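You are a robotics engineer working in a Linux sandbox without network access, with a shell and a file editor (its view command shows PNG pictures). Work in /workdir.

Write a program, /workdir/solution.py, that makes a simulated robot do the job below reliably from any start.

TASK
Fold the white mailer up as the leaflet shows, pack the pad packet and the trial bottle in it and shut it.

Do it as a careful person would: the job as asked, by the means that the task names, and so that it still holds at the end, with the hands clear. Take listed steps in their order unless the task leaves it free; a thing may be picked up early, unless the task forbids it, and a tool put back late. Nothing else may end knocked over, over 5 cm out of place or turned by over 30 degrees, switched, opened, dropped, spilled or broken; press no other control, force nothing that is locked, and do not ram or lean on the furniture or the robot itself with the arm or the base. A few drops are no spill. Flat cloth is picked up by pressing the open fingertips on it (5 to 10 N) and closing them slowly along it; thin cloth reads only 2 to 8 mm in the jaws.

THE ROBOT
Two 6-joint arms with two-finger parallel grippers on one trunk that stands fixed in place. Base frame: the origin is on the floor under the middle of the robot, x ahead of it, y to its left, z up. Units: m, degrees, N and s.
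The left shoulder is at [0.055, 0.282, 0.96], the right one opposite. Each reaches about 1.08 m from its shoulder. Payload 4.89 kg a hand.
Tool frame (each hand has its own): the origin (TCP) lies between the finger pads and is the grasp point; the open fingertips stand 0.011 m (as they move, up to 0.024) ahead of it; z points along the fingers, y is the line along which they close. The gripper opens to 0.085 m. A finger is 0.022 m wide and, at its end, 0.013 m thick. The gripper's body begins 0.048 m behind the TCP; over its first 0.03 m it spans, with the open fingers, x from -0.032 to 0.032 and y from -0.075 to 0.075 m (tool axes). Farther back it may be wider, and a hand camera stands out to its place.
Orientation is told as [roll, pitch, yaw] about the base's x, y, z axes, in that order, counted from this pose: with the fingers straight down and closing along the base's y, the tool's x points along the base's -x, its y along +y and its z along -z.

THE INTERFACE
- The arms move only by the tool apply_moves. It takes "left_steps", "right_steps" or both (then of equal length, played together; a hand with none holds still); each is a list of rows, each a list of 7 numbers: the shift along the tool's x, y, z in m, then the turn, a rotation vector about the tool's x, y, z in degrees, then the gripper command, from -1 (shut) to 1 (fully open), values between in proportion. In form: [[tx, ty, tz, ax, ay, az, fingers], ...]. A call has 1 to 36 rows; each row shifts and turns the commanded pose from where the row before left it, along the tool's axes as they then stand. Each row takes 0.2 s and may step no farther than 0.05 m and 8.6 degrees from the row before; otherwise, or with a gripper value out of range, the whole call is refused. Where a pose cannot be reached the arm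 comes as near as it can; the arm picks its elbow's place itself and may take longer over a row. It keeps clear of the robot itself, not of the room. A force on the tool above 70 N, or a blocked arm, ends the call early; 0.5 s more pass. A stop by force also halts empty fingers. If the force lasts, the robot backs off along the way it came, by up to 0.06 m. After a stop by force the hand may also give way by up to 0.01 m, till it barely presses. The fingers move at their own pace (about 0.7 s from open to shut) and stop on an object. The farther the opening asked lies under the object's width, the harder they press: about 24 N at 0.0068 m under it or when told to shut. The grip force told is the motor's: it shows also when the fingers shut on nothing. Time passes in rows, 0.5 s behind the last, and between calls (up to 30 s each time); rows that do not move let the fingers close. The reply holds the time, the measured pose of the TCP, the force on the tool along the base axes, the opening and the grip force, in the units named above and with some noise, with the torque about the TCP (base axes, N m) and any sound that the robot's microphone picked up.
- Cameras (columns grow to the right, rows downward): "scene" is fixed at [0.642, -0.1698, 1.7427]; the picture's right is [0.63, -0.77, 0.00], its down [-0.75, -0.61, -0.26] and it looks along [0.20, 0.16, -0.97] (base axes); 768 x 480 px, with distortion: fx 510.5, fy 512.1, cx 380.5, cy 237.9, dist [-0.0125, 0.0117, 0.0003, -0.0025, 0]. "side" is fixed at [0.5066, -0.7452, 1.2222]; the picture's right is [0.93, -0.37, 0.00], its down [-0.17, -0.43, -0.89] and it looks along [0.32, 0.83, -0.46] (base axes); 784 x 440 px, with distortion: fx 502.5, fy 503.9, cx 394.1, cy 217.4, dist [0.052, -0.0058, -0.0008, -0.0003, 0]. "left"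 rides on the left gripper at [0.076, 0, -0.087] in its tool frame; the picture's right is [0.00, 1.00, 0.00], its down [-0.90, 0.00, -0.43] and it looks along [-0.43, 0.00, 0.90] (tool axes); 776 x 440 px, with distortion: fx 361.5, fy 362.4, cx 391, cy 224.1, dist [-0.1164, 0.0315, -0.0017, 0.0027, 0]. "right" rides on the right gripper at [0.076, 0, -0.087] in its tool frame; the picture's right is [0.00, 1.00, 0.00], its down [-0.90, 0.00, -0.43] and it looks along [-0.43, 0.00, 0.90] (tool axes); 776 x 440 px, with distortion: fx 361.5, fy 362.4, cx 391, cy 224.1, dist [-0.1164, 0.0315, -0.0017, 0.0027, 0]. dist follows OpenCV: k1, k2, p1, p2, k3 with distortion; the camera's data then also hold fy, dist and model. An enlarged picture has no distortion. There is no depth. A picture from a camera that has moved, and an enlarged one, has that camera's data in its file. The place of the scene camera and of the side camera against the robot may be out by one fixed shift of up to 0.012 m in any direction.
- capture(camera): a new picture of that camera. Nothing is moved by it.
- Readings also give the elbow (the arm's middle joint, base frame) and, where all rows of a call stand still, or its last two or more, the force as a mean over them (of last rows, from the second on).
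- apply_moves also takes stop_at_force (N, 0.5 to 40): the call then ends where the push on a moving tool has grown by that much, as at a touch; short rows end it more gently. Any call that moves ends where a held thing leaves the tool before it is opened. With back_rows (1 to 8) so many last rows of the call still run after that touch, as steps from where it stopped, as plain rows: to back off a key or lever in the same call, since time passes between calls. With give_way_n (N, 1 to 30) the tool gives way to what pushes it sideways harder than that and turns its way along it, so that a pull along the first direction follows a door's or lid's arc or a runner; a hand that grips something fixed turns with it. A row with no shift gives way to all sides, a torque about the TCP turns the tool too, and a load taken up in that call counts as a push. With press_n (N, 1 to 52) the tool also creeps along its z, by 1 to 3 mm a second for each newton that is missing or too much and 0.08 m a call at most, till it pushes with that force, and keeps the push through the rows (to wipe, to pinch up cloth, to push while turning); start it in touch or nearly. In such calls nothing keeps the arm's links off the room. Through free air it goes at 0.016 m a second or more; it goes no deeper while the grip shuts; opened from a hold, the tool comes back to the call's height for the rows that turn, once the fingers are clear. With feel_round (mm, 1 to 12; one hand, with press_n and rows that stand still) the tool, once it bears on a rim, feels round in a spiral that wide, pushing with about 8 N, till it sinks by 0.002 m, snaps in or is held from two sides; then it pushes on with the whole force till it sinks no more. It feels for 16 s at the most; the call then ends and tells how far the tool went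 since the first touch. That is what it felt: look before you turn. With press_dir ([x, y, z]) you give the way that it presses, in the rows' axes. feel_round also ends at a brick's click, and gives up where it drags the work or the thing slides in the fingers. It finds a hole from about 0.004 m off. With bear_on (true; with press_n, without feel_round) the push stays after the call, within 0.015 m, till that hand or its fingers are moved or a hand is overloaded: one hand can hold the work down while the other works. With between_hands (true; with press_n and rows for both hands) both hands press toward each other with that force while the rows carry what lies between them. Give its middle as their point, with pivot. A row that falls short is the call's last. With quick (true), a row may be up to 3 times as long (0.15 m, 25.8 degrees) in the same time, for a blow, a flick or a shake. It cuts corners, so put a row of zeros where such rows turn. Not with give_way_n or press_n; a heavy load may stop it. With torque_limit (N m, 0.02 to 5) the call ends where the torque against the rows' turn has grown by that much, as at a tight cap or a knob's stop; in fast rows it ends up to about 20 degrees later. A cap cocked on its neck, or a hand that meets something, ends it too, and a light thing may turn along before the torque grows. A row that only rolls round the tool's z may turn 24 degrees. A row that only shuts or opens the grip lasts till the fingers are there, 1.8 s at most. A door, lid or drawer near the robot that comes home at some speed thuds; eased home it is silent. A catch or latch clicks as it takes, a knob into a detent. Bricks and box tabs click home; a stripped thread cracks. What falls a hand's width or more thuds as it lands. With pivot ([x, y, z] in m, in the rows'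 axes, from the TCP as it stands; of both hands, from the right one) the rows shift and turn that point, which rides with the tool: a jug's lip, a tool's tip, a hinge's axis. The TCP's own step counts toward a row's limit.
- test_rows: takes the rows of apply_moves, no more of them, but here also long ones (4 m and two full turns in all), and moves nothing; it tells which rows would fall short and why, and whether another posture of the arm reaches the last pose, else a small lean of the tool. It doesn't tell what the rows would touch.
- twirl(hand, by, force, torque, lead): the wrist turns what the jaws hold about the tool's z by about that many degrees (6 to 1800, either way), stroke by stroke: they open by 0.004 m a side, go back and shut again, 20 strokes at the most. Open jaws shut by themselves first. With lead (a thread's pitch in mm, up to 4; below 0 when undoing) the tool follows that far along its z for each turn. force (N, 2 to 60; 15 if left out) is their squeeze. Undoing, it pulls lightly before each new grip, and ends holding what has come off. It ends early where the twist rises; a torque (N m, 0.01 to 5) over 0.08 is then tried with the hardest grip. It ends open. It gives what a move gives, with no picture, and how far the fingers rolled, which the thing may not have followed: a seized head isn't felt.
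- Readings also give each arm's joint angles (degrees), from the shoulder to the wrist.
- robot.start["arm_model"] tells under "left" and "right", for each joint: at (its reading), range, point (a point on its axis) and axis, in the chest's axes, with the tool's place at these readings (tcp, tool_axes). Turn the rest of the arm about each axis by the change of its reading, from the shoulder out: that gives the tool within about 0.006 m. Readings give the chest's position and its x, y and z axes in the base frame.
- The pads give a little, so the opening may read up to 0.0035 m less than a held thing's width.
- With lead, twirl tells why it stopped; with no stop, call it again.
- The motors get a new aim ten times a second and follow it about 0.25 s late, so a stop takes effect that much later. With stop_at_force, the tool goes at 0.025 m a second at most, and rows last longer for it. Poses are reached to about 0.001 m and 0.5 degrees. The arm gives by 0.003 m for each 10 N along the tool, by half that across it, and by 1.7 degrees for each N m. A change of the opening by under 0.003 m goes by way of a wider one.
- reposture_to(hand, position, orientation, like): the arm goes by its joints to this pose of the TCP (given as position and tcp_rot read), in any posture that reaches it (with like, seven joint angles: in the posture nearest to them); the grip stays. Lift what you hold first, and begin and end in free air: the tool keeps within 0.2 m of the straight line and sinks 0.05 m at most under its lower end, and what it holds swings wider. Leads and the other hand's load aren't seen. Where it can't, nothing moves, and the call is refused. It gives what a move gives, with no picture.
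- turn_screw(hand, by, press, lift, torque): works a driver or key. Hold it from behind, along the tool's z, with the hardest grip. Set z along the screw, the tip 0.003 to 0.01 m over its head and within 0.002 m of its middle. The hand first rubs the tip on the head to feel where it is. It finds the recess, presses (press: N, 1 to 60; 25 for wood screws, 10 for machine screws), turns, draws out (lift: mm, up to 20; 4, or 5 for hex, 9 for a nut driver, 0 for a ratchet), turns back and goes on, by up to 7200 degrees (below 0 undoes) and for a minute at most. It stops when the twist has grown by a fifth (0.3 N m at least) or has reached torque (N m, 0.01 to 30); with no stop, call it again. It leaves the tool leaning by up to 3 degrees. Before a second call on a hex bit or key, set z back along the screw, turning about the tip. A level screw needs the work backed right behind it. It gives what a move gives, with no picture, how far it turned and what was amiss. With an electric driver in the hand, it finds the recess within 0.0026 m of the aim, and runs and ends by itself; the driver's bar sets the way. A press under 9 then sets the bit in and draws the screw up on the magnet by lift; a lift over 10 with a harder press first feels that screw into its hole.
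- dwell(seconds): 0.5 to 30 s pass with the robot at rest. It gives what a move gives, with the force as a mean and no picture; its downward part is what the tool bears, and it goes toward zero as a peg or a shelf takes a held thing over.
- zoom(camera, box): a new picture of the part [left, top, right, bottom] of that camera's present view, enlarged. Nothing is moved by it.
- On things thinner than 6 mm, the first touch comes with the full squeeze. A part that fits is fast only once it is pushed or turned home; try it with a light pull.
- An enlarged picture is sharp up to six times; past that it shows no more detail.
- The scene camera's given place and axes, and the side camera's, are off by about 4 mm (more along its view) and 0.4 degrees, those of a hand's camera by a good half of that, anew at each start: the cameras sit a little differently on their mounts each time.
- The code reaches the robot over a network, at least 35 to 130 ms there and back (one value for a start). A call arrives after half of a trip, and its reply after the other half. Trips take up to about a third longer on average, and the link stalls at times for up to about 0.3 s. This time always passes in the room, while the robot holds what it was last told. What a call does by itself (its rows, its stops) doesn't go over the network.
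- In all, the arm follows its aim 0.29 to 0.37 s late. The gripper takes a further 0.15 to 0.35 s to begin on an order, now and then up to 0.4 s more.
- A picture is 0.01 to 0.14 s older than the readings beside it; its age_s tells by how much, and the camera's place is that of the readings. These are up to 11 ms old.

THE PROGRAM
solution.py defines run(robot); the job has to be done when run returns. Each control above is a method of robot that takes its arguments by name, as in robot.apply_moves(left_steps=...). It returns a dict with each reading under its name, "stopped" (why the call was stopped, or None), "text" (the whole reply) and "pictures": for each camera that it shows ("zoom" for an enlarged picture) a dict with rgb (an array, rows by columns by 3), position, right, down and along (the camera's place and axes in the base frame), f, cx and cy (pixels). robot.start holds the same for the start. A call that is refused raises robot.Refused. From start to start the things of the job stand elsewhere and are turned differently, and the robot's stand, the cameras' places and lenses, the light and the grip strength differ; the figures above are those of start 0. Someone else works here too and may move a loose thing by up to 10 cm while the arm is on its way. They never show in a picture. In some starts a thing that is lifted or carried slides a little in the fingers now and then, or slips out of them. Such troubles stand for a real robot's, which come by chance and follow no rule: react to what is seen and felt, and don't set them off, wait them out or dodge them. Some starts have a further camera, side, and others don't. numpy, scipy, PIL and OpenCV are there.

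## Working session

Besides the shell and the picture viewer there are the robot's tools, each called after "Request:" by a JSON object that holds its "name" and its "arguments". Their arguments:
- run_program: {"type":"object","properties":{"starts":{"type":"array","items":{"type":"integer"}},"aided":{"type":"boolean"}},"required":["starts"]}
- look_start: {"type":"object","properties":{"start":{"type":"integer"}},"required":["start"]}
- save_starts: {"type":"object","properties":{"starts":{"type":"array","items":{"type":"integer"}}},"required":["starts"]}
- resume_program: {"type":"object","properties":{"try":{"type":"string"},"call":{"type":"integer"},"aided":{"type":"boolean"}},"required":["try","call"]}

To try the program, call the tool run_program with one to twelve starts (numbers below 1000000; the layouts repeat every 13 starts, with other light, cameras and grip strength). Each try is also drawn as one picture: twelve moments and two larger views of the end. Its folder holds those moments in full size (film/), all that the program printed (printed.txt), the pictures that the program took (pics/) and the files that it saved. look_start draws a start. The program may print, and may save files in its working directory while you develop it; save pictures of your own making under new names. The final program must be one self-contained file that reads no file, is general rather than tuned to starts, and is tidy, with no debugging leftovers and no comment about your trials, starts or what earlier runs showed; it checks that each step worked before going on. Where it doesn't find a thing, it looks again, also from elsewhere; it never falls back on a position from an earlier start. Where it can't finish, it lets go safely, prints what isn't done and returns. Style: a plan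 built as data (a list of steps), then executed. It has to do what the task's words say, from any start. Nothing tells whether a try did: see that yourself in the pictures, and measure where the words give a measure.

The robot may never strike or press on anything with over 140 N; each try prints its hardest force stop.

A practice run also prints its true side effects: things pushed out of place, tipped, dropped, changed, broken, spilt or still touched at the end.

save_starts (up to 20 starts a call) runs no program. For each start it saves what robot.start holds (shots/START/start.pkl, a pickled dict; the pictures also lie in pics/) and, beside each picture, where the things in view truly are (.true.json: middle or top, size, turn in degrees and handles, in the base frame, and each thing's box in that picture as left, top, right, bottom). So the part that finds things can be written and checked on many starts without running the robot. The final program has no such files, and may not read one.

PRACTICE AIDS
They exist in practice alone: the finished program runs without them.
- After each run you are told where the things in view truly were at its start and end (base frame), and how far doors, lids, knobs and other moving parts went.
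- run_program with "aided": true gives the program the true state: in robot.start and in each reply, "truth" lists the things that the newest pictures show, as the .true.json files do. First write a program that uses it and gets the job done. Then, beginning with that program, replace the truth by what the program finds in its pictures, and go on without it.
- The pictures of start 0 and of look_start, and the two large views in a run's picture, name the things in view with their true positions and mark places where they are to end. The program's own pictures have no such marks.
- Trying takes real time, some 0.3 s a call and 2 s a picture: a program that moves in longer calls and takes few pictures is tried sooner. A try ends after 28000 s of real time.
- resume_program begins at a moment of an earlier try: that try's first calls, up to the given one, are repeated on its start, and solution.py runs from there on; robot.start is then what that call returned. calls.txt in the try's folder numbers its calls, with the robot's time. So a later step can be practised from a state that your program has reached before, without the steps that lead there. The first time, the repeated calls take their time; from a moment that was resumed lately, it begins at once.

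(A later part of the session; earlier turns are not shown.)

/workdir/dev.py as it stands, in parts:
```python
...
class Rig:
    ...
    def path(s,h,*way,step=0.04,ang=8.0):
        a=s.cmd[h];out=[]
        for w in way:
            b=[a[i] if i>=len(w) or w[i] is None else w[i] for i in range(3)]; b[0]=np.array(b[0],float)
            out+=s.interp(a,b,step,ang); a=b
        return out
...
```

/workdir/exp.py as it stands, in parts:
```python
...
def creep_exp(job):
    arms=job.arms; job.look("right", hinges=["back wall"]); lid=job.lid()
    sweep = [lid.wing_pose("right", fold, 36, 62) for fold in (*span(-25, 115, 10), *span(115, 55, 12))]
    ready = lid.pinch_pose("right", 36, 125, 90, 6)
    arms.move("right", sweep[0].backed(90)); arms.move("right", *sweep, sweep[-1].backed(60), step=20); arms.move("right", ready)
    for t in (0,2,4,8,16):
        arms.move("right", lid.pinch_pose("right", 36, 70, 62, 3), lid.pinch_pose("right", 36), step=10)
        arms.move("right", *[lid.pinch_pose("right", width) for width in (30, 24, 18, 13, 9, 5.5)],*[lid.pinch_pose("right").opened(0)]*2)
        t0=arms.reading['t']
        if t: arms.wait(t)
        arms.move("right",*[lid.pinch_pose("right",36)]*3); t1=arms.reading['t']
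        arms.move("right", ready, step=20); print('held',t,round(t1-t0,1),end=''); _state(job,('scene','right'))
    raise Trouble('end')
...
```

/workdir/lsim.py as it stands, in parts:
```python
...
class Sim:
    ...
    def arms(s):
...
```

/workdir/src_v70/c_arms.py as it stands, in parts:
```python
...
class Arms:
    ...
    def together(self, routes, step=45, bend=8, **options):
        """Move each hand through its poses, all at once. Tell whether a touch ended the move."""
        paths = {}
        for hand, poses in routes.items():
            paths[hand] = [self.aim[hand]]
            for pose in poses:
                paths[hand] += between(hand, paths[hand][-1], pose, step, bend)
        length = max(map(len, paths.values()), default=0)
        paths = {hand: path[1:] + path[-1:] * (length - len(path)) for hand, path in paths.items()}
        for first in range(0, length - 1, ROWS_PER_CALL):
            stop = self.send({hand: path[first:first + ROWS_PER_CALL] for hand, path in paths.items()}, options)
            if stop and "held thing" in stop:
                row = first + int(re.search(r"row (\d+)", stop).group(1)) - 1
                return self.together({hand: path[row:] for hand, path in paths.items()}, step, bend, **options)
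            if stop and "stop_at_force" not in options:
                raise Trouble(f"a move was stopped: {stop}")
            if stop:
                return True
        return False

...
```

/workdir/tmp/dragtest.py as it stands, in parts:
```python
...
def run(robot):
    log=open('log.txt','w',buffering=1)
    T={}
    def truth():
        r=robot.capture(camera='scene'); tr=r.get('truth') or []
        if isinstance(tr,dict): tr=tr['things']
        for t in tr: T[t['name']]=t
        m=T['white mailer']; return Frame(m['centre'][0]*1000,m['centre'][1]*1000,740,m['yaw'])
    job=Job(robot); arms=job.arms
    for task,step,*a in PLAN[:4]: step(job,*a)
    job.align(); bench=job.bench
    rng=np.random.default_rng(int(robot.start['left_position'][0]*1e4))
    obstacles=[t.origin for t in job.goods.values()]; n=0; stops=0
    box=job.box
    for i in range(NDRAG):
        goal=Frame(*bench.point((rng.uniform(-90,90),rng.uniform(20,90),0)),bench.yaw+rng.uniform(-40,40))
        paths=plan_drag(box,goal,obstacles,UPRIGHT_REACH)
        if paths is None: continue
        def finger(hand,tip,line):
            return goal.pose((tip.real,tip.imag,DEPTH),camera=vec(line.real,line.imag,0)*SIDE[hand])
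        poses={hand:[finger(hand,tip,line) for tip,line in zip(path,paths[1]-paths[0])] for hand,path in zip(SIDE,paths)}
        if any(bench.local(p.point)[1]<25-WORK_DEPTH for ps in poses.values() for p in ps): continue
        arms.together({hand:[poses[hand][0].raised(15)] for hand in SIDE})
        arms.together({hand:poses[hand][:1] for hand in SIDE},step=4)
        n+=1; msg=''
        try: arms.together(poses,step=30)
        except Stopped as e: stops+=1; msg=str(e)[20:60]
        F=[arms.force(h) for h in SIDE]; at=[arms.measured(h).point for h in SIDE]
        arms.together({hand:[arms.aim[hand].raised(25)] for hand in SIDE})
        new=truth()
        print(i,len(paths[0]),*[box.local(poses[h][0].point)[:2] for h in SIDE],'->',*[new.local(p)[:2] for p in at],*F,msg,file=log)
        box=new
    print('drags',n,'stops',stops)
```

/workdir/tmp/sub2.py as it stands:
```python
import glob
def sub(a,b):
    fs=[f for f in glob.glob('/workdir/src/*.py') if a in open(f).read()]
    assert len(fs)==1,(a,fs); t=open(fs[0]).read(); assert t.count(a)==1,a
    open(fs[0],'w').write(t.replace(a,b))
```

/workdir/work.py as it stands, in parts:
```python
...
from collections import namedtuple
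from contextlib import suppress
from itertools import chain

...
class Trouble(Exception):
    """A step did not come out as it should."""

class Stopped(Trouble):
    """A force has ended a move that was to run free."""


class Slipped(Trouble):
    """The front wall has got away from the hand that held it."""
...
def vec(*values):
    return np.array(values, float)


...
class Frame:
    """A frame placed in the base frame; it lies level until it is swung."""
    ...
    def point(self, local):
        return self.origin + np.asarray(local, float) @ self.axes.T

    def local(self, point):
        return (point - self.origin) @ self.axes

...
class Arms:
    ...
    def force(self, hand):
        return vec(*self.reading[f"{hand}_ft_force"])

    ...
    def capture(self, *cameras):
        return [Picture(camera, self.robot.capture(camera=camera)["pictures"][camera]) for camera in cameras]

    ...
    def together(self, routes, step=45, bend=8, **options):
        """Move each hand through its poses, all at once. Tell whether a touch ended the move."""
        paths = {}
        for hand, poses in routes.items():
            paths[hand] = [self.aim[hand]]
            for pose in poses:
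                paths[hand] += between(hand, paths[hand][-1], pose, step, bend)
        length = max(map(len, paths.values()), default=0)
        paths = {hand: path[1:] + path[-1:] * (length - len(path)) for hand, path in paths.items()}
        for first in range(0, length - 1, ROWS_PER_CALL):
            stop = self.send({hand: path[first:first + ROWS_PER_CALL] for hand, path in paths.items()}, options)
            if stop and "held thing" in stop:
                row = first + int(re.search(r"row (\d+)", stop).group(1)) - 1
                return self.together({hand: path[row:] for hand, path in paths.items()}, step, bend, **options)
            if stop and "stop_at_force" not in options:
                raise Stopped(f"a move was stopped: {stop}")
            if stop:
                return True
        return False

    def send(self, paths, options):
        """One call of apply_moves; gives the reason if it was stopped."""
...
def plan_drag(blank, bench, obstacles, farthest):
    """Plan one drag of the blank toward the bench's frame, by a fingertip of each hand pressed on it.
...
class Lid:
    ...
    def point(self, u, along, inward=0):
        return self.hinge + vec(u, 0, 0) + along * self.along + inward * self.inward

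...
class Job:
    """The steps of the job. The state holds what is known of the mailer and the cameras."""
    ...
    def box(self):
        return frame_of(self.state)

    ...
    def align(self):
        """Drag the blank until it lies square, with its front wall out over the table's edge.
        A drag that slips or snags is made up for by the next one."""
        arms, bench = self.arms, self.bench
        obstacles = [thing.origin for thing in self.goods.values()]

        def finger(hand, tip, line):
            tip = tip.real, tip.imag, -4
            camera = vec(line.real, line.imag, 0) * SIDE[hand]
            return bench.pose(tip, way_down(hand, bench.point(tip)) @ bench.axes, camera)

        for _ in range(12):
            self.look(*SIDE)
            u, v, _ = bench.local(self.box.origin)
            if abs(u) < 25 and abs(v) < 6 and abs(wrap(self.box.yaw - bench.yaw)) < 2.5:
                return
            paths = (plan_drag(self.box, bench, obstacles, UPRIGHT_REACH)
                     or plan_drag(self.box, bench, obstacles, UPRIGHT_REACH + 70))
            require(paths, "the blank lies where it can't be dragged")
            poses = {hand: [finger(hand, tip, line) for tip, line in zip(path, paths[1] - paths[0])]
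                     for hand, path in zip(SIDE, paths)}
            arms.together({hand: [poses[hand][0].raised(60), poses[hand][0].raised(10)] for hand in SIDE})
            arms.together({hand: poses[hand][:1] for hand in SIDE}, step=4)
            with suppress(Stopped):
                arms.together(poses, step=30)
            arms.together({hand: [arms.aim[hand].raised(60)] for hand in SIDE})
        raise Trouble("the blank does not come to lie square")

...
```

Request:
{"name": "run_program", "arguments": {"starts": [17,23,2,6], "aided": true}}

```text
start 17: the program ran to its end; ended at 380 s after 292 calls; force stops 0; side effects: none; picture: runs/085_start17/film.png
truly, at the start (base frame, m): white mailer middle [0.749, 0.106, 0.741], turned -92.0 degrees; pad packet middle [0.916, 0.352, 0.749], turned -1.0 degrees; white mailer inside top [0.753, 0.106, 0.742], turned -92.0 degrees; trial bottle middle [0.661, -0.228, 0.75], turned -73.0 degrees; white mailer left front ear middle [0.668, 0.216, 0.741], turned to -0.0 degrees (shut 90.0, open 0.0); white mailer left inner wall middle [0.755, 0.292, 0.741], turned to 0.0 degrees (shut 90.0, open 0.0); white mailer left wall top middle [0.754, 0.259, 0.741], turned to 0.0 degrees (shut 90.0, open 0.0); white mailer left outer wall middle [0.753, 0.224, 0.741], turned to -0.0 degrees (shut 90.0, open 0.0); white mailer right inner wall middle [0.743, -0.08, 0.741], turned to 0.0 degrees (shut 90.0, open 0.0); white mailer front wall middle [0.664, 0.109, 0.741], turned to 0.0 degrees (shut 90.0, open 0.0); white mailer left back ear middle [0.836, 0.211, 0.741], turned to 0.0 degrees (shut 90.0, open 0.0); white mailer right wall top middle [0.744, -0.046, 0.741], turned to 0.0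 degrees (shut 90.0, open 0.0); white mailer right front ear middle [0.662, 0.002, 0.741], turned to -0.0 degrees (shut 90.0, open 0.0); white mailer right outer wall middle [0.745, -0.012, 0.741], turned to -0.0 degrees (shut 90.0, open 0.0)
truly, at the end (base frame, m): white mailer middle [0.699, -0.08, 0.741], turned -75.0 degrees; pad packet middle [0.896, 0.439, 0.749], turned 0.0 degrees; white mailer inside top [0.703, -0.079, 0.742], turned -75.0 degrees; trial bottle middle [0.677, -0.378, 0.75], turned 0.0 degrees; white mailer right back ear middle [0.808, -0.162, 0.741], turned to -0.0 degrees (shut 90.0, open 0.0); white mailer left back ear middle [0.752, 0.045, 0.741], turned to 0.1 degrees (shut 90.0, open 0.0); white mailer left outer wall middle [0.668, 0.033, 0.741], turned to -0.0 degrees (shut 90.0, open 0.0); white mailer left wall top middle [0.66, 0.067, 0.741], turned to 0.4 degrees (shut 90.0, open 0.0); white mailer right outer wall middle [0.73, -0.194, 0.741], turned to 0.0 degrees (shut 90.0, open 0.0); white mailer right wall top middle [0.739, -0.227, 0.741], turned to 0.3 degrees (shut 90.0, open 0.0); white mailer left inner wall middle [0.651, 0.099, 0.741], turned to 0.0 degrees (shut 90.0, open 0.0); white mailer right lid wing middle [0.891, -0.134, 0.741], turned to 0.3 degrees (shut 90.0, open 0.0); white mailer back wall middle [0.782, -0.058, 0.741], turned to 0.0 degrees (shut 90.0, open 0.0); white mailer right inner wall middle [0.748, -0.26, 0.741], turned to 0.1 degrees (shut 90.0, open 0.0); white mailer left lid wing middle [0.838, 0.062, 0.741], turned to 0.4 degrees (shut 90.0, open 0.0); white mailer left front ear middle [0.59, 0.001, 0.741], turned to 0.3 degrees (shut 90.0, open 0.0)
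truly, parts that move: white mailer left front ear turns from 90 (shut) to 0 (open) degrees: -0 at the start, -0 to 0.4 on the way, 0.3 at the end; white mailer left inner wall turns from 90 (shut) to 0 (open) degrees: 0 at the start, -0.1 to 0.1 on the way, 0 at the end; white mailer left wall top turns from 90 (shut) to 0 (open) degrees: 0 at the start, 0 to 0.8 on the way, 0.4 at the end; white mailer left outer wall turns from 90 (shut) to 0 (open) degrees: -0 at the start, -0.1 to 0.1 on the way, -0 at the end; white mailer right inner wall turns from 90 (shut) to 0 (open) degrees: 0 at the start, -0.2 to 0.4 on the way, 0.1 at the end; white mailer front wall turns from 90 (shut) to 0 (open) degrees: 0 at the start, 0 to 0.2 on the way, 0.2 at the end; white mailer left back ear turns from 90 (shut) to 0 (open) degrees: 0 at the start, -0.2 to 0.5 on the way, 0.1 at the end; white mailer right wall top turns from 90 (shut) to 0 (open) degrees: 0 at the start, -0.3 to 1.2 on the way, 0.3 at the end
drags 43 stops 0

start 23: the program ran to its end; ended at 368 s after 284 calls; force stops 2, the hardest at 70 N; side effects: none; picture: runs/085_start23/film.png
truly, at the start (base frame, m): white mailer middle [0.854, -0.094, 0.741], turned 80.0 degrees; pad packet middle [0.965, 0.397, 0.749], turned 87.0 degrees; white mailer inside top [0.85, -0.094, 0.742], turned 80.0 degrees; trial bottle middle [0.8, -0.43, 0.75], turned 179.0 degrees; white mailer right lid wing middle [0.703, 0.035, 0.741], turned to 0.0 degrees (shut 90.0, open 0.0); white mailer left lid wing middle [0.669, -0.166, 0.741], turned to 0.0 degrees (shut 90.0, open 0.0); white mailer right back ear middle [0.79, 0.025, 0.741], turned to -0.0 degrees (shut 90.0, open 0.0);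 white mailer tuck flap middle [0.607, -0.052, 0.741], turned to -0.0 degrees (shut 90.0, open 0.0); white mailer right inner wall middle [0.886, 0.089, 0.741], turned to 0.0 degrees (shut 90.0, open 0.0); white mailer left back ear middle [0.753, -0.186, 0.741], turned to 0.0 degrees (shut 90.0, open 0.0); white mailer lid middle [0.687, -0.066, 0.741], turned to -0.0 degrees (shut 90.0, open 0.0); white mailer right wall top middle [0.88, 0.056, 0.741], turned to 0.0 degrees (shut 90.0, open 0.0); white mailer right outer wall middle [0.874, 0.022, 0.741], turned to -0.0 degrees (shut 90.0, open 0.0)
truly, at the end (base frame, m): white mailer middle [0.818, 0.012, 0.741], turned -90.0 degrees; pad packet middle [0.915, 0.4, 0.749], turned 0.0 degrees; white mailer inside top [0.822, 0.012, 0.742], turned -90.0 degrees; trial bottle middle [0.8, -0.43, 0.75], turned 179.0 degrees; white mailer right outer wall middle [0.818, -0.106, 0.741], turned to -0.0 degrees (shut 90.0, open 0.0); white mailer right wall top middle [0.818, -0.14, 0.741], turned to 0.4 degrees (shut 90.0, open 0.0); white mailer left back ear middle [0.902, 0.119, 0.741], turned to -0.0 degrees (shut 90.0, open 0.0); white mailer left outer wall middle [0.818, 0.13, 0.741], turned to -0.0 degrees (shut 90.0, open 0.0); white mailer right inner wall middle [0.818, -0.174, 0.741], turned to 0.1 degrees (shut 90.0, open 0.0); white mailer left wall top middle [0.818, 0.164, 0.741], turned to 0.3 degrees (shut 90.0, open 0.0); white mailer right back ear middle [0.901, -0.095, 0.741], turned to 0.2 degrees (shut 90.0, open 0.0); white mailer right front ear middle [0.734, -0.095, 0.741], turned to 0.2 degrees (shut 90.0, open 0.0); white mailer left inner wall middle [0.818, 0.198, 0.741], turned to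 0.1 degrees (shut 90.0, open 0.0); white mailer back wall middle [0.903, 0.012, 0.741], turned to 0.0 degrees (shut 90.0, open 0.0); white mailer left lid wing middle [0.989, 0.113, 0.741], turned to 0.5 degrees (shut 90.0, open 0.0); white mailer left front ear middle [0.734, 0.119, 0.741], turned to 0.4 degrees (shut 90.0, open 0.0)
truly, parts that move: white mailer right lid wing turns from 90 (shut) to 0 (open) degrees: 0 at the start, 0 to 0.4 on the way, 0.4 at the end; white mailer left lid wing turns from 90 (shut) to 0 (open) degrees: 0 at the start, 0 to 0.6 on the way, 0.5 at the end; white mailer right back ear turns from 90 (shut) to 0 (open) degrees: -0 at the start, -0.1 to 0.5 on the way, 0.2 at the end; white mailer tuck flap turns from 90 (shut) to 0 (open) degrees: -0 at the start, -0 to 0.4 on the way, 0.4 at the end; white mailer right inner wall turns from 90 (shut) to 0 (open) degrees: 0 at the start, 0 to 0.3 on the way, 0.1 at the end; white mailer left back ear turns from 90 (shut) to 0 (open) degrees: 0 at the start, 0 to 0.8 on the way, -0 at the end; white mailer lid turns from 90 (shut) to 0 (open) degrees: -0 at the start, -0 to -0 on the way, -0 at the end; white mailer right wall top turns from 90 (shut) to 0 (open) degrees: 0 at the start, -0.3 to 0.6 on the way, 0.4 at the end
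drags 41 stops 1

start 2: the program ran to its end; ended at 335 s after 280 calls; force stops 0; side effects: none; picture: runs/085_start2/film.png
truly, at the start (base frame, m): white mailer middle [0.828, -0.017, 0.741], turned 51.0 degrees; pad packet middle [0.726, 0.37, 0.749], turned -160.0 degrees; white mailer inside top [0.825, -0.014, 0.742], turned 51.0 degrees; trial bottle middle [0.856, -0.351, 0.75], turned 33.0 degrees; white mailer left inner wall middle [0.711, -0.161, 0.741], turned to 0.0 degrees (shut 90.0, open 0.0); white mailer tuck flap middle [0.633, 0.141, 0.741], turned to -0.0 degrees (shut 90.0, open 0.0); white mailer left wall top middle [0.732, -0.135, 0.741], turned to 0.0 degrees (shut 90.0, open 0.0); white mailer left outer wall middle [0.754, -0.108, 0.741], turned to -0.0 degrees (shut 90.0, open 0.0); white mailer right lid wing middle [0.759, 0.17, 0.741], turned to 0.0 degrees (shut 90.0, open 0.0); white mailer left front ear middle [0.826, -0.153, 0.741], turned to -0.0 degrees (shut 90.0, open 0.0); white mailer lid middle [0.696, 0.09, 0.741], turned to -0.0 degrees (shut 90.0, open 0.0); white mailer left back ear middle [0.695, -0.047, 0.741], turned to 0.0 degrees (shut 90.0, open 0.0); white mailer left lid wing middle [0.631, 0.012, 0.741], turned to 0.0 degrees (shut 90.0, open 0.0)
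truly, at the end (base frame, m): white mailer middle [0.707, -0.083, 0.741], turned -72.0 degrees; pad packet middle [0.726, 0.37, 0.749], turned -160.0 degrees; white mailer inside top [0.711, -0.081, 0.742], turned -72.0 degrees; trial bottle middle [0.856, -0.351, 0.75], turned 33.0 degrees; white mailer left outer wall middle [0.67, 0.029, 0.741], turned to -0.0 degrees (shut 90.0, open 0.0); white mailer right back ear middle [0.821, -0.158, 0.741], turned to -0.0 degrees (shut 90.0, open 0.0); white mailer left wall top middle [0.659, 0.062, 0.741], turned to 0.5 degrees (shut 90.0, open 0.0); white mailer left inner wall middle [0.649, 0.094, 0.741], turned to -0.0 degrees (shut 90.0, open 0.0); white mailer right outer wall middle [0.745, -0.195, 0.741], turned to 0.0 degrees (shut 90.0, open 0.0); white mailer left back ear middle [0.753, 0.045, 0.741], turned to 0.2 degrees (shut 90.0, open 0.0); white mailer left front ear middle [0.594, -0.007, 0.741], turned to 0.3 degrees (shut 90.0, open 0.0); white mailer right wall top middle [0.755, -0.227, 0.741], turned to -0.1 degrees (shut 90.0, open 0.0); white mailer back wall middle [0.789, -0.056, 0.741], turned to -0.0 degrees (shut 90.0, open 0.0); white mailer right lid wing middle [0.902, -0.125, 0.741], turned to 0.5 degrees (shut 90.0, open 0.0); white mailer right inner wall middle [0.766, -0.259, 0.741], turned to 0.2 degrees (shut 90.0, open 0.0); white mailer lid middle [0.869, -0.029, 0.741], turned to 0.0 degrees (shut 90.0, open 0.0)
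truly, parts that move: white mailer left inner wall turns from 90 (shut) to 0 (open) degrees: 0 at the start, -0.1 to 0.1 on the way, -0 at the end; white mailer tuck flap turns from 90 (shut) to 0 (open) degrees: -0 at the start, -0 to 0.5 on the way, 0.5 at the end; white mailer left wall top turns from 90 (shut) to 0 (open) degrees: 0 at the start, 0 to 1.2 on the way, 0.5 at the end; white mailer left outer wall turns from 90 (shut) to 0 (open) degrees: -0 at the start, -0.1 to 0.1 on the way, -0 at the end; white mailer right lid wing turns from 90 (shut) to 0 (open) degrees: 0 at the start, 0 to 0.5 on the way, 0.5 at the end; white mailer left front ear turns from 90 (shut) to 0 (open) degrees: -0 at the start, -0 to 0.3 on the way, 0.3 at the end; white mailer lid turns from 90 (shut) to 0 (open) degrees: -0 at the start, -0 to 0.1 on the way, 0 at the end; white mailer left back ear turns from 90 (shut) to 0 (open) degrees: 0 at the start, -0.1 to 0.4 on the way, 0.2 at the end
drags 43 stops 0

start 6: the program ran to its end; ended at 351 s after 288 calls; force stops 0; side effects: none; picture: runs/085_start6/film.png
truly, at the start (base frame, m): white mailer middle [0.787, 0.079, 0.741], turned -67.0 degrees; pad packet middle [0.725, 0.424, 0.749], turned 166.0 degrees; white mailer inside top [0.791, 0.08, 0.742], turned -67.0 degrees; trial bottle middle [0.794, -0.194, 0.75], turned -30.0 degrees; white mailer left inner wall middle [0.714, 0.25, 0.741], turned to 0.0 degrees (shut 90.0, open 0.0); white mailer right front ear middle [0.753, -0.053, 0.741], turned to -0.0 degrees (shut 90.0, open 0.0); white mailer front wall middle [0.709, 0.045, 0.741], turned to 0.0 degrees (shut 90.0, open 0.0); white mailer left wall top middle [0.727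, 0.219, 0.741], turned to 0.0 degrees (shut 90.0, open 0.0); white mailer left front ear middle [0.668, 0.144, 0.741], turned to -0.0 degrees (shut 90.0, open 0.0); white mailer left outer wall middle [0.741, 0.187, 0.741], turned to -0.0 degrees (shut 90.0, open 0.0); white mailer right outer wall middle [0.834, -0.03, 0.741], turned to -0.0 degrees (shut 90.0, open 0.0); white mailer left back ear middle [0.822, 0.21, 0.741], turned to 0.0 degrees (shut 90.0, open 0.0); white mailer right wall top middle [0.847, -0.061, 0.741], turned to 0.0 degrees (shut 90.0, open 0.0)
truly, at the end (base frame, m): white mailer middle [0.727, -0.03, 0.741], turned -56.0 degrees; pad packet middle [0.725, 0.424, 0.749], turned 166.0 degrees; white mailer inside top [0.73, -0.028, 0.742], turned -56.0 degrees; trial bottle middle [0.798, -0.38, 0.75], turned 0.0 degrees; white mailer left outer wall middle [0.66, 0.067, 0.741], turned to -0.0 degrees (shut 90.0, open 0.0); white mailer right back ear middle [0.856, -0.071, 0.741], turned to -0.0 degrees (shut 90.0, open 0.0); white mailer left wall top middle [0.641, 0.096, 0.741], turned to 1.0 degrees (shut 90.0, open 0.0); white mailer left inner wall middle [0.621, 0.123, 0.742], turned to 0.1 degrees (shut 90.0, open 0.0); white mailer right outer wall middle [0.793, -0.128, 0.741], turned to 0.0 degrees (shut 90.0, open 0.0); white mailer left back ear middle [0.735, 0.105, 0.741], turned to 0.1 degrees (shut 90.0, open 0.0); white mailer left front ear middle [0.597, 0.011, 0.741], turned to 0.3 degrees (shut 90.0, open 0.0); white mailer right wall top middle [0.813, -0.156, 0.741], turned to 0.7 degrees (shut 90.0, open 0.0); white mailer right lid wing middle [0.925, -0.018, 0.741], turned to 0.4 degrees (shut 90.0, open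 0.0); white mailer back wall middle [0.797, 0.018, 0.741], turned to -0.0 degrees (shut 90.0, open 0.0); white mailer right inner wall middle [0.832, -0.184, 0.741], turned to 0.0 degrees (shut 90.0, open 0.0); white mailer lid middle [0.867, 0.066, 0.741], turned to 0.0 degrees (shut 90.0, open 0.0)
truly, parts that move: white mailer left inner wall turns from 90 (shut) to 0 (open) degrees: 0 at the start, 0 to 0.2 on the way, 0.1 at the end; white mailer right front ear turns from 90 (shut) to 0 (open) degrees: -0 at the start, -0 to 0.3 on the way, 0.3 at the end; white mailer front wall turns from 90 (shut) to 0 (open) degrees: 0 at the start, 0 to 0.2 on the way, 0.1 at the end; white mailer left wall top turns from 90 (shut) to 0 (open) degrees: 0 at the start, 0 to 1 on the way, 1 at the end; white mailer left front ear turns from 90 (shut) to 0 (open) degrees: -0 at the start, -0 to 0.4 on the way, 0.3 at the end; white mailer left outer wall turns from 90 (shut) to 0 (open) degrees: -0 at the start, -0.1 to 0.1 on the way, -0 at the end; white mailer right outer wall turns from 90 (shut) to 0 (open) degrees: -0 at the start, -0.1 to 0.1 on the way, 0 at the end; white mailer left back ear turns from 90 (shut) to 0 (open) degrees: 0 at the start, 0 to 0.3 on the way, 0.1 at the end
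drags 45 stops 0
```

```bash
cd /workdir; grep -B2 -A1 "stopped\|row" runs/085_start23/log.txt; head -14 runs/085_start17/log.txt; python3 - <<'E'
import sys; sys.path.insert(0,'/workdir')
from work import *
np.set_printoptions(suppress=True,precision=0)
bench=Frame(657,0,740,-90); box=Frame(749.1,105.4,740,-91.9)
p=plan_drag(box,bench,[vec(896,438,740),vec(677,-378,740)],885)
for q in p: print(len(q),box.local(bench.point((q[0].real,q[0].imag,0))),abs(q[1]-q[0]), [bench.point((x.real,x.imag,0))[:2] for x in q])
E
```

```text
2 2 [-100.   70.] [100.  45.] -> [-99.  69.] [99. 45.] [-3. -1. 10.] [-2. -2. 10.] 
3 11 [-100.   45.] [125.  20.] -> [-100.   46.] [123.   6.] [-3.  3. 10.] [ 2. -4. 10.] 
4 5 [-75.  20.] [150.  20.] -> [-68.  26.] [156.  23.] [ 1. -0.  1.] [-1. -0.  2.] stopped in row 5 (right hand): the force
6 5 [-100.   45.] [100.  70.] -> [-102.   44.] [98. 72.] [-2. -2.  7.] [-2. -1.  9.] 
0 4 [-100.   70.] [100. 170.] -> [-100.   72.] [ 98. 177.] [-2. -0. 10.] [-5.  2. 13.] 
1 7 [-100.   70.] [125.  20.] -> [-98.  73.] [121.  15.] [-4.  0. 11.] [ 2. -5. 12.] 
2 7 [-100.   45.] [100.  70.] -> [-87.  42.] [108.  72.] [ 1.  4. 12.] [-0.  6. 16.] 
3 5 [-100.   70.] [100.  45.] -> [-100.   70.] [99. 46.] [ 1.  3. 10.] [ 5.  2. 13.] 
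4 9 [-100.   45.] [100.  70.] -> [-101.   46.] [97. 70.] [ 1. -5. 12.] [-2. -3.  9.] 
5 12 [-150.   -5.] [50. 70.] -> [-132.  -45.] [44. 73.] [ 3.  4. 10.] [-1. -2.  6.] 
6 7 [-100.   70.] [100.  45.] -> [-97.  70.] [102.  44.] [-2.  2. 10.] [ 1.  4. 10.] 
7 10 [-125.   20.] [100.  70.] -> [-128.    9.] [95. 71.] [ 3.  0. 11.] [ 2. -6. 13.] 
8 3 [-100.   45.] [100.  70.] -> [-101.   45.] [99. 69.] [-5. -3. 13.] [-3. -5. 12.] 
9 8 [-100.   70.] [100.  45.] -> [-97.  70.] [102.  47.] [-1.  3.  8.] [ 2.  5. 12.] 
10 9 [-100.   70.] [100.  45.] -> [-136.   80.] [62. 46.] [-2. -5. 13.] [-0. -3.  9.] 
11 15 [-100.   70.] [125.  20.] -> [-91.  72.] [127.   8.] [0. 3. 8.] [ 4.  3. 13.] 
12 15 [-125.   -5.] [75. 70.] -> [-125.  -22.] [69. 70.] [ 2. -2.  9.] [-3. -5. 13.] 
13 6 [-125.   20.] [100.  45.] -> [-124.   22.] [99. 45.] [-3. -3. 13.] [-2. -5. 10.] 
7 [-100.   45.    0.] 23.497106438047936 [array([797., 204.]), array([781., 187.]), array([766., 169.]), array([750., 152.]), array([734., 135.]), array([718., 117.]), array([702., 100.])]
7 [100.  70.   0.] 22.68198151116803 [array([816.,   3.]), array([801., -14.]), array([786., -31.]), array([771., -48.]), array([757., -66.]), array([742., -83.]), array([ 727., -100.])]
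```

```bash
cd /workdir && python3 - <<'E'
import sys; sys.path.insert(0,'tmp')
from sub2 import sub
sub('''from contextlib import suppress
''','')
sub('''class Stopped(Trouble):
    """A force has ended a move that was to run free."""


''','')
sub('raise Stopped(f"a move','raise Trouble(f"a move')
sub('''            with suppress(Stopped):
                arms.together(poses, step=30)
''','''            arms.together(poses, step=30, stop_at_force=20)
''')
s=open('tmp/dragtest.py').read()
s=s.replace('''        try: arms.together(poses,step=30)
        except Stopped as e: stops+=1; msg=str(e)[20:60]
''','''        t0=arms.reading['t']
        if arms.together(poses,step=30,stop_at_force=20): stops+=1; msg=arms.reading['stopped'][:90]; arms.capture('left','right')
        msg+=' %.1fs'%(arms.reading['t']-t0)
''')
s=s.replace("    job=Job(robot); arms=job.arms\n","""    job=Job(robot); arms=job.arms; send=arms.send
    def spy(*a):
        r=send(*a)
        if r: print('STOP',r[:90],arms.force('left'),arms.force('right'),file=log)
        return r
    arms.send=spy
""")
open('tmp/dragtest.py','w').write(s)
E
cat src/*.py > work.py; cp work.py solution.py; echo "NDRAG=40; DEPTH=-4" >> solution.py; cat tmp/dragtest.py >> solution.py; python3 -c "import solution"
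```

```text
(no output)
```

Request:
{"name": "run_program", "arguments": {"starts": [17,23,36,49], "aided": true}}

```text
start 17: the program ran to its end; ended at 463 s after 314 calls; force stops 0; side effects: none; picture: runs/086_start17/film.png
truly, at the start (base frame, m): white mailer middle [0.749, 0.106, 0.741], turned -92.0 degrees; pad packet middle [0.916, 0.352, 0.749], turned -1.0 degrees; white mailer inside top [0.753, 0.106, 0.742], turned -92.0 degrees; trial bottle middle [0.661, -0.228, 0.75], turned -73.0 degrees; white mailer left front ear middle [0.668, 0.216, 0.741], turned to -0.0 degrees (shut 90.0, open 0.0); white mailer left inner wall middle [0.755, 0.292, 0.741], turned to 0.0 degrees (shut 90.0, open 0.0); white mailer left wall top middle [0.754, 0.259, 0.741], turned to 0.0 degrees (shut 90.0, open 0.0); white mailer left outer wall middle [0.753, 0.224, 0.741], turned to -0.0 degrees (shut 90.0, open 0.0); white mailer right inner wall middle [0.743, -0.08, 0.741], turned to 0.0 degrees (shut 90.0, open 0.0); white mailer front wall middle [0.664, 0.109, 0.741], turned to 0.0 degrees (shut 90.0, open 0.0); white mailer left back ear middle [0.836, 0.211, 0.741], turned to 0.0 degrees (shut 90.0, open 0.0); white mailer right wall top middle [0.744, -0.046, 0.741], turned to 0.0 degrees (shut 90.0, open 0.0); white mailer right front ear middle [0.662, 0.002, 0.741], turned to -0.0 degrees (shut 90.0, open 0.0); white mailer right outer wall middle [0.745, -0.012, 0.741], turned to -0.0 degrees (shut 90.0, open 0.0)
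truly, at the end (base frame, m): white mailer middle [0.688, -0.01, 0.741], turned -69.0 degrees; pad packet middle [0.897, 0.438, 0.749], turned -1.0 degrees; white mailer inside top [0.692, -0.008, 0.742], turned -69.0 degrees; trial bottle middle [0.676, -0.38, 0.75], turned 0.0 degrees; white mailer right outer wall middle [0.73, -0.12, 0.741], turned to -0.0 degrees (shut 90.0, open 0.0); white mailer left back ear middle [0.729, 0.12, 0.741], turned to 0.0 degrees (shut 90.0, open 0.0); white mailer right wall top middle [0.742, -0.152, 0.741], turned to 0.8 degrees (shut 90.0, open 0.0); white mailer right inner wall middle [0.754, -0.184, 0.741], turned to -0.1 degrees (shut 90.0, open 0.0); white mailer left outer wall middle [0.646, 0.101, 0.741], turned to 0.0 degrees (shut 90.0, open 0.0); white mailer right back ear middle [0.804, -0.08, 0.741], turned to 0.1 degrees (shut 90.0, open 0.0); white mailer left wall top middle [0.634, 0.133, 0.741], turned to 0.9 degrees (shut 90.0, open 0.0); white mailer back wall middle [0.768, 0.021, 0.741], turned to -0.0 degrees (shut 90.0, open 0.0); white mailer right front ear middle [0.648, -0.14, 0.741], turned to 0.1 degrees (shut 90.0, open 0.0); white mailer left lid wing middle [0.812, 0.146, 0.741], turned to 0.1 degrees (shut 90.0, open 0.0); white mailer left inner wall middle [0.622, 0.164, 0.742], turned to -0.1 degrees (shut 90.0, open 0.0); white mailer lid middle [0.847, 0.05, 0.741], turned to 0.0 degrees (shut 90.0, open 0.0)
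truly, parts that move: white mailer left front ear turns from 90 (shut) to 0 (open) degrees: -0 at the start, -0 to 0.2 on the way, 0.2 at the end; white mailer left inner wall turns from 90 (shut) to 0 (open) degrees: 0 at the start, -0.1 to 0.1 on the way, -0.1 at the end; white mailer left wall top turns from 90 (shut) to 0 (open) degrees: 0 at the start, -0.1 to 1.3 on the way, 0.9 at the end; white mailer left outer wall turns from 90 (shut) to 0 (open) degrees: -0 at the start, -0.1 to 0.1 on the way, 0 at the end; white mailer right inner wall turns from 90 (shut) to 0 (open) degrees: 0 at the start, -0.1 to 0.2 on the way, -0.1 at the end; white mailer front wall turns from 90 (shut) to 0 (open) degrees: 0 at the start, 0 to 0.2 on the way, 0.1 at the end; white mailer left back ear turns from 90 (shut) to 0 (open) degrees: 0 at the start, 0 to 0.1 on the way, 0 at the end; white mailer right wall top turns from 90 (shut) to 0 (open) degrees: 0 at the start, -0.2 to 1.3 on the way, 0.8 at the end
drags 38 stops 12

start 23: the program ran to its end; ended at 438 s after 322 calls; force stops 0; side effects: none; picture: runs/086_start23/film.png
truly, at the start (base frame, m): white mailer middle [0.854, -0.094, 0.741], turned 80.0 degrees; pad packet middle [0.965, 0.397, 0.749], turned 87.0 degrees; white mailer inside top [0.85, -0.094, 0.742], turned 80.0 degrees; trial bottle middle [0.8, -0.43, 0.75], turned 179.0 degrees; white mailer right lid wing middle [0.703, 0.035, 0.741], turned to 0.0 degrees (shut 90.0, open 0.0); white mailer left lid wing middle [0.669, -0.166, 0.741], turned to 0.0 degrees (shut 90.0, open 0.0); white mailer right back ear middle [0.79, 0.025, 0.741], turned to -0.0 degrees (shut 90.0, open 0.0); white mailer tuck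 flap middle [0.607, -0.052, 0.741], turned to -0.0 degrees (shut 90.0, open 0.0); white mailer right inner wall middle [0.886, 0.089, 0.741], turned to 0.0 degrees (shut 90.0, open 0.0); white mailer left back ear middle [0.753, -0.186, 0.741], turned to 0.0 degrees (shut 90.0, open 0.0); white mailer lid middle [0.687, -0.066, 0.741], turned to -0.0 degrees (shut 90.0, open 0.0); white mailer right wall top middle [0.88, 0.056, 0.741], turned to 0.0 degrees (shut 90.0, open 0.0); white mailer right outer wall middle [0.874, 0.022, 0.741], turned to -0.0 degrees (shut 90.0, open 0.0)
truly, at the end (base frame, m): white mailer middle [0.807, 0.014, 0.741], turned -107.0 degrees; pad packet middle [0.915, 0.4, 0.749], turned 0.0 degrees; white mailer inside top [0.81, 0.012, 0.742], turned -107.0 degrees; trial bottle middle [0.8, -0.43, 0.75], turned 179.0 degrees; white mailer right inner wall middle [0.751, -0.164, 0.741], turned to 0.0 degrees (shut 90.0, open 0.0); white mailer right wall top middle [0.761, -0.132, 0.741], turned to -0.0 degrees (shut 90.0, open 0.0); white mailer right outer wall middle [0.771, -0.099, 0.741], turned to 0.0 degrees (shut 90.0, open 0.0); white mailer left outer wall middle [0.842, 0.126, 0.741], turned to 0.0 degrees (shut 90.0, open 0.0); white mailer right back ear middle [0.855, -0.114, 0.741], turned to 0.2 degrees (shut 90.0, open 0.0); white mailer front wall middle [0.725, 0.039, 0.741], turned to 0.2 degrees (shut 90.0, open 0.0); white mailer left front ear middle [0.758, 0.141, 0.741], turned to 0.2 degrees (shut 90.0, open 0.0); white mailer back wall middle [0.888, -0.012, 0.741], turned to 0.0 degrees (shut 90.0, open 0.0); white mailer left wall top middle [0.852, 0.159, 0.741], turned to 0.0 degrees (shut 90.0, open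 0.0); white mailer left back ear middle [0.918, 0.091, 0.741], turned to 0.1 degrees (shut 90.0, open 0.0); white mailer right front ear middle [0.695, -0.064, 0.741], turned to 0.3 degrees (shut 90.0, open 0.0); white mailer left inner wall middle [0.862, 0.191, 0.741], turned to 0.1 degrees (shut 90.0, open 0.0)
truly, parts that move: white mailer right lid wing turns from 90 (shut) to 0 (open) degrees: 0 at the start, 0 to 0.6 on the way, 0.1 at the end; white mailer left lid wing turns from 90 (shut) to 0 (open) degrees: 0 at the start, 0 to 0.8 on the way, 0.6 at the end; white mailer right back ear turns from 90 (shut) to 0 (open) degrees: -0 at the start, -0 to 0.5 on the way, 0.2 at the end; white mailer tuck flap turns from 90 (shut) to 0 (open) degrees: -0 at the start, -0 to 0.4 on the way, 0.4 at the end; white mailer right inner wall turns from 90 (shut) to 0 (open) degrees: 0 at the start, 0 to 0.2 on the way, 0 at the end; white mailer left back ear turns from 90 (shut) to 0 (open) degrees: 0 at the start, 0 to 0.5 on the way, 0.1 at the end; white mailer lid turns from 90 (shut) to 0 (open) degrees: -0 at the start, -0 to -0 on the way, 0 at the end; white mailer right wall top turns from 90 (shut) to 0 (open) degrees: 0 at the start, -0.2 to 1.2 on the way, -0 at the end
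drags 37 stops 17

start 36: the program crashed; ended at 178 s after 139 calls; force stops 0; side effects: none; picture: runs/086_start36/film.png
truly, at the start (base frame, m): white mailer middle [0.854, -0.095, 0.741], turned 80.0 degrees; pad packet middle [0.965, 0.397, 0.749], turned 86.0 degrees; white mailer inside top [0.85, -0.094, 0.742], turned 80.0 degrees; trial bottle middle [0.8, -0.43, 0.75], turned 179.0 degrees; white mailer left lid wing middle [0.669, -0.166, 0.741], turned to 0.0 degrees (shut 90.0, open 0.0); white mailer left back ear middle [0.753, -0.186, 0.741], turned to 0.0 degrees (shut 90.0, open 0.0); white mailer right lid wing middle [0.703, 0.034, 0.741], turned to 0.0 degrees (shut 90.0, open 0.0); white mailer right inner wall middle [0.886, 0.089, 0.741], turned to 0.0 degrees (shut 90.0, open 0.0); white mailer left inner wall middle [0.822, -0.278, 0.741], turned to 0.0 degrees (shut 90.0, open 0.0); white mailer right back ear middle [0.79, 0.025, 0.741], turned to -0.0 degrees (shut 90.0, open 0.0); white mailer right wall top middle [0.88, 0.055, 0.741], turned to 0.0 degrees (shut 90.0, open 0.0); white mailer left wall top middle [0.828, -0.245, 0.741], turned to 0.0 degrees (shut 90.0, open 0.0); white mailer left outer wall middle [0.834, -0.211, 0.741], turned to -0.0 degrees (shut 90.0, open 0.0); white mailer tuck flap middle [0.607, -0.052, 0.741], turned to -0.0 degrees (shut 90.0, open 0.0); white mailer lid middle [0.687, -0.066, 0.741], turned to -0.0 degrees (shut 90.0, open 0.0); white mailer right outer wall middle [0.874, 0.022, 0.741], turned to -0.0 degrees (shut 90.0, open 0.0)
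truly, at the end (base frame, m): white mailer middle [0.757, -0.001, 0.741], turned -90.0 degrees; pad packet middle [0.915, 0.401, 0.749], turned 0.0 degrees; white mailer inside top [0.761, -0.001, 0.742], turned -90.0 degrees; trial bottle middle [0.8, -0.43, 0.75], turned 179.0 degrees; white mailer left back ear middle [0.84, 0.107, 0.741], turned to -0.0 degrees (shut 90.0, open 0.0); white mailer right back ear middle [0.841, -0.107, 0.741], turned to 0.5 degrees (shut 90.0, open 0.0); white mailer right outer wall middle [0.757, -0.119, 0.741], turned to -0.0 degrees (shut 90.0, open 0.0); white mailer right wall top middle [0.758, -0.153, 0.741], turned to 1.1 degrees (shut 90.0, open 0.0); white mailer left outer wall middle [0.756, 0.117, 0.741], turned to 0.0 degrees (shut 90.0, open 0.0); white mailer left wall top middle [0.756, 0.151, 0.741], turned to -0.0 degrees (shut 90.0, open 0.0); white mailer right inner wall middle [0.758, -0.187, 0.742], turned to -0.0 degrees (shut 90.0, open 0.0); white mailer left lid wing middle [0.927, 0.102, 0.741], turned to 0.1 degrees (shut 90.0, open 0.0); white mailer back wall middle [0.842, 0.0, 0.741], turned to -0.0 degrees (shut 90.0, open 0.0); white mailer left inner wall middle [0.755, 0.185, 0.741], turned to -0.0 degrees (shut 90.0, open 0.0); white mailer right lid wing middle [0.928, -0.101, 0.741], turned to 0.8 degrees (shut 90.0, open 0.0); white mailer right front ear middle [0.674, -0.109, 0.741], turned to 0.4 degrees (shut 90.0, open 0.0)
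truly, parts that move: white mailer left lid wing turns from 90 (shut) to 0 (open) degrees: 0 at the start, 0 to 0.7 on the way, 0.1 at the end; white mailer left back ear turns from 90 (shut) to 0 (open) degrees: 0 at the start, 0 to 0.7 on the way, -0 at the end; white mailer right lid wing turns from 90 (shut) to 0 (open) degrees: 0 at the start, 0 to 0.8 on the way, 0.8 at the end; white mailer right inner wall turns from 90 (shut) to 0 (open) degrees: 0 at the start, 0 to 0 on the way, -0 at the end; white mailer left inner wall turns from 90 (shut) to 0 (open) degrees: 0 at the start, 0 to 0 on the way, -0 at the end; white mailer right back ear turns from 90 (shut) to 0 (open) degrees: -0 at the start, -0 to 0.5 on the way, 0.5 at the end; white mailer right wall top turns from 90 (shut) to 0 (open) degrees: 0 at the start, 0 to 1.2 on the way, 1.1 at the end; white mailer left wall top turns from 90 (shut) to 0 (open) degrees: 0 at the start, 0 to 0 on the way, -0 at the end
Traceback (most recent call last):
  File "solution.py", line 1650, in run
    job.align(); bench=job.bench
    ~~~~~~~~~^^
  File "solution.py", line 1145, in align
    raise Trouble("the blank does not come to lie square")
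<run_path>.Trouble: the blank does not come to lie square

start 49: the program ran to its end; ended at 432 s after 333 calls; force stops 0; side effects: none; picture: runs/086_start49/film.png
truly, at the start (base frame, m): white mailer middle [0.854, -0.094, 0.741], turned 80.0 degrees; pad packet middle [0.965, 0.397, 0.749], turned 87.0 degrees; white mailer inside top [0.85, -0.094, 0.742], turned 80.0 degrees; trial bottle middle [0.8, -0.43, 0.75], turned 179.0 degrees; white mailer left inner wall middle [0.823, -0.278, 0.741], turned to 0.0 degrees (shut 90.0, open 0.0); white mailer left lid wing middle [0.669, -0.166, 0.741], turned to 0.0 degrees (shut 90.0, open 0.0); white mailer left back ear middle [0.753, -0.186, 0.741], turned to 0.0 degrees (shut 90.0, open 0.0); white mailer left wall top middle [0.828, -0.245, 0.741], turned to 0.0 degrees (shut 90.0, open 0.0); white mailer left outer wall middle [0.834, -0.211, 0.741], turned to -0.0 degrees (shut 90.0, open 0.0); white mailer left front ear middle [0.919, -0.214, 0.741], turned to -0.0 degrees (shut 90.0, open 0.0); white mailer lid middle [0.687, -0.066, 0.741], turned to -0.0 degrees (shut 90.0, open 0.0); white mailer back wall middle [0.77, -0.08, 0.741], turned to -0.0 degrees (shut 90.0, open 0.0); white mailer tuck flap middle [0.607, -0.052, 0.741], turned to -0.0 degrees (shut 90.0, open 0.0)
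truly, at the end (base frame, m): white mailer middle [0.799, -0.016, 0.741], turned -80.0 degrees; pad packet middle [0.916, 0.401, 0.749], turned 0.0 degrees; white mailer inside top [0.803, -0.015, 0.742], turned -80.0 degrees; trial bottle middle [0.8, -0.43, 0.75], turned 179.0 degrees; white mailer right back ear middle [0.901, -0.106, 0.741], turned to -0.0 degrees (shut 90.0, open 0.0); white mailer left back ear middle [0.862, 0.105, 0.741], turned to 0.1 degrees (shut 90.0, open 0.0); white mailer left outer wall middle [0.778, 0.1, 0.741], turned to -0.0 degrees (shut 90.0, open 0.0); white mailer left wall top middle [0.771, 0.134, 0.741], turned to 0.8 degrees (shut 90.0, open 0.0); white mailer right outer wall middle [0.82, -0.132, 0.741], turned to 0.1 degrees (shut 90.0, open 0.0); white mailer right wall top middle [0.827, -0.166, 0.741], turned to 0.9 degrees (shut 90.0, open 0.0); white mailer left inner wall middle [0.765, 0.167, 0.741], turned to -0.0 degrees (shut 90.0, open 0.0); white mailer back wall middle [0.883, 0.0, 0.741], turned to -0.0 degrees (shut 90.0, open 0.0); white mailer right lid wing middle [0.985, -0.085, 0.741], turned to 0.4 degrees (shut 90.0, open 0.0); white mailer right inner wall middle [0.833, -0.199, 0.742], turned to 0.0 degrees (shut 90.0, open 0.0); white mailer left front ear middle [0.697, 0.074, 0.741], turned to 0.1 degrees (shut 90.0, open 0.0); white mailer left lid wing middle [0.948, 0.115, 0.741], turned to 0.4 degrees (shut 90.0, open 0.0)
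truly, parts that move: white mailer left inner wall turns from 90 (shut) to 0 (open) degrees: 0 at the start, -0.1 to 0.2 on the way, -0 at the end; white mailer left lid wing turns from 90 (shut) to 0 (open) degrees: 0 at the start, 0 to 0.5 on the way, 0.4 at the end; white mailer left back ear turns from 90 (shut) to 0 (open) degrees: 0 at the start, 0 to 0.4 on the way, 0.1 at the end; white mailer left wall top turns from 90 (shut) to 0 (open) degrees: 0 at the start, -0.1 to 1.3 on the way, 0.8 at the end; white mailer left outer wall turns from 90 (shut) to 0 (open) degrees: -0 at the start, -0 to 0.1 on the way, -0 at the end; white mailer left front ear turns from 90 (shut) to 0 (open) degrees: -0 at the start, -0 to 0.1 on the way, 0.1 at the end; white mailer lid turns from 90 (shut) to 0 (open) degrees: -0 at the start, -0 to -0 on the way, 0 at the end; white mailer back wall turns from 90 (shut) to 0 (open) degrees: -0 at the start, -0 to -0 on the way, -0 at the end
drags 36 stops 13
```

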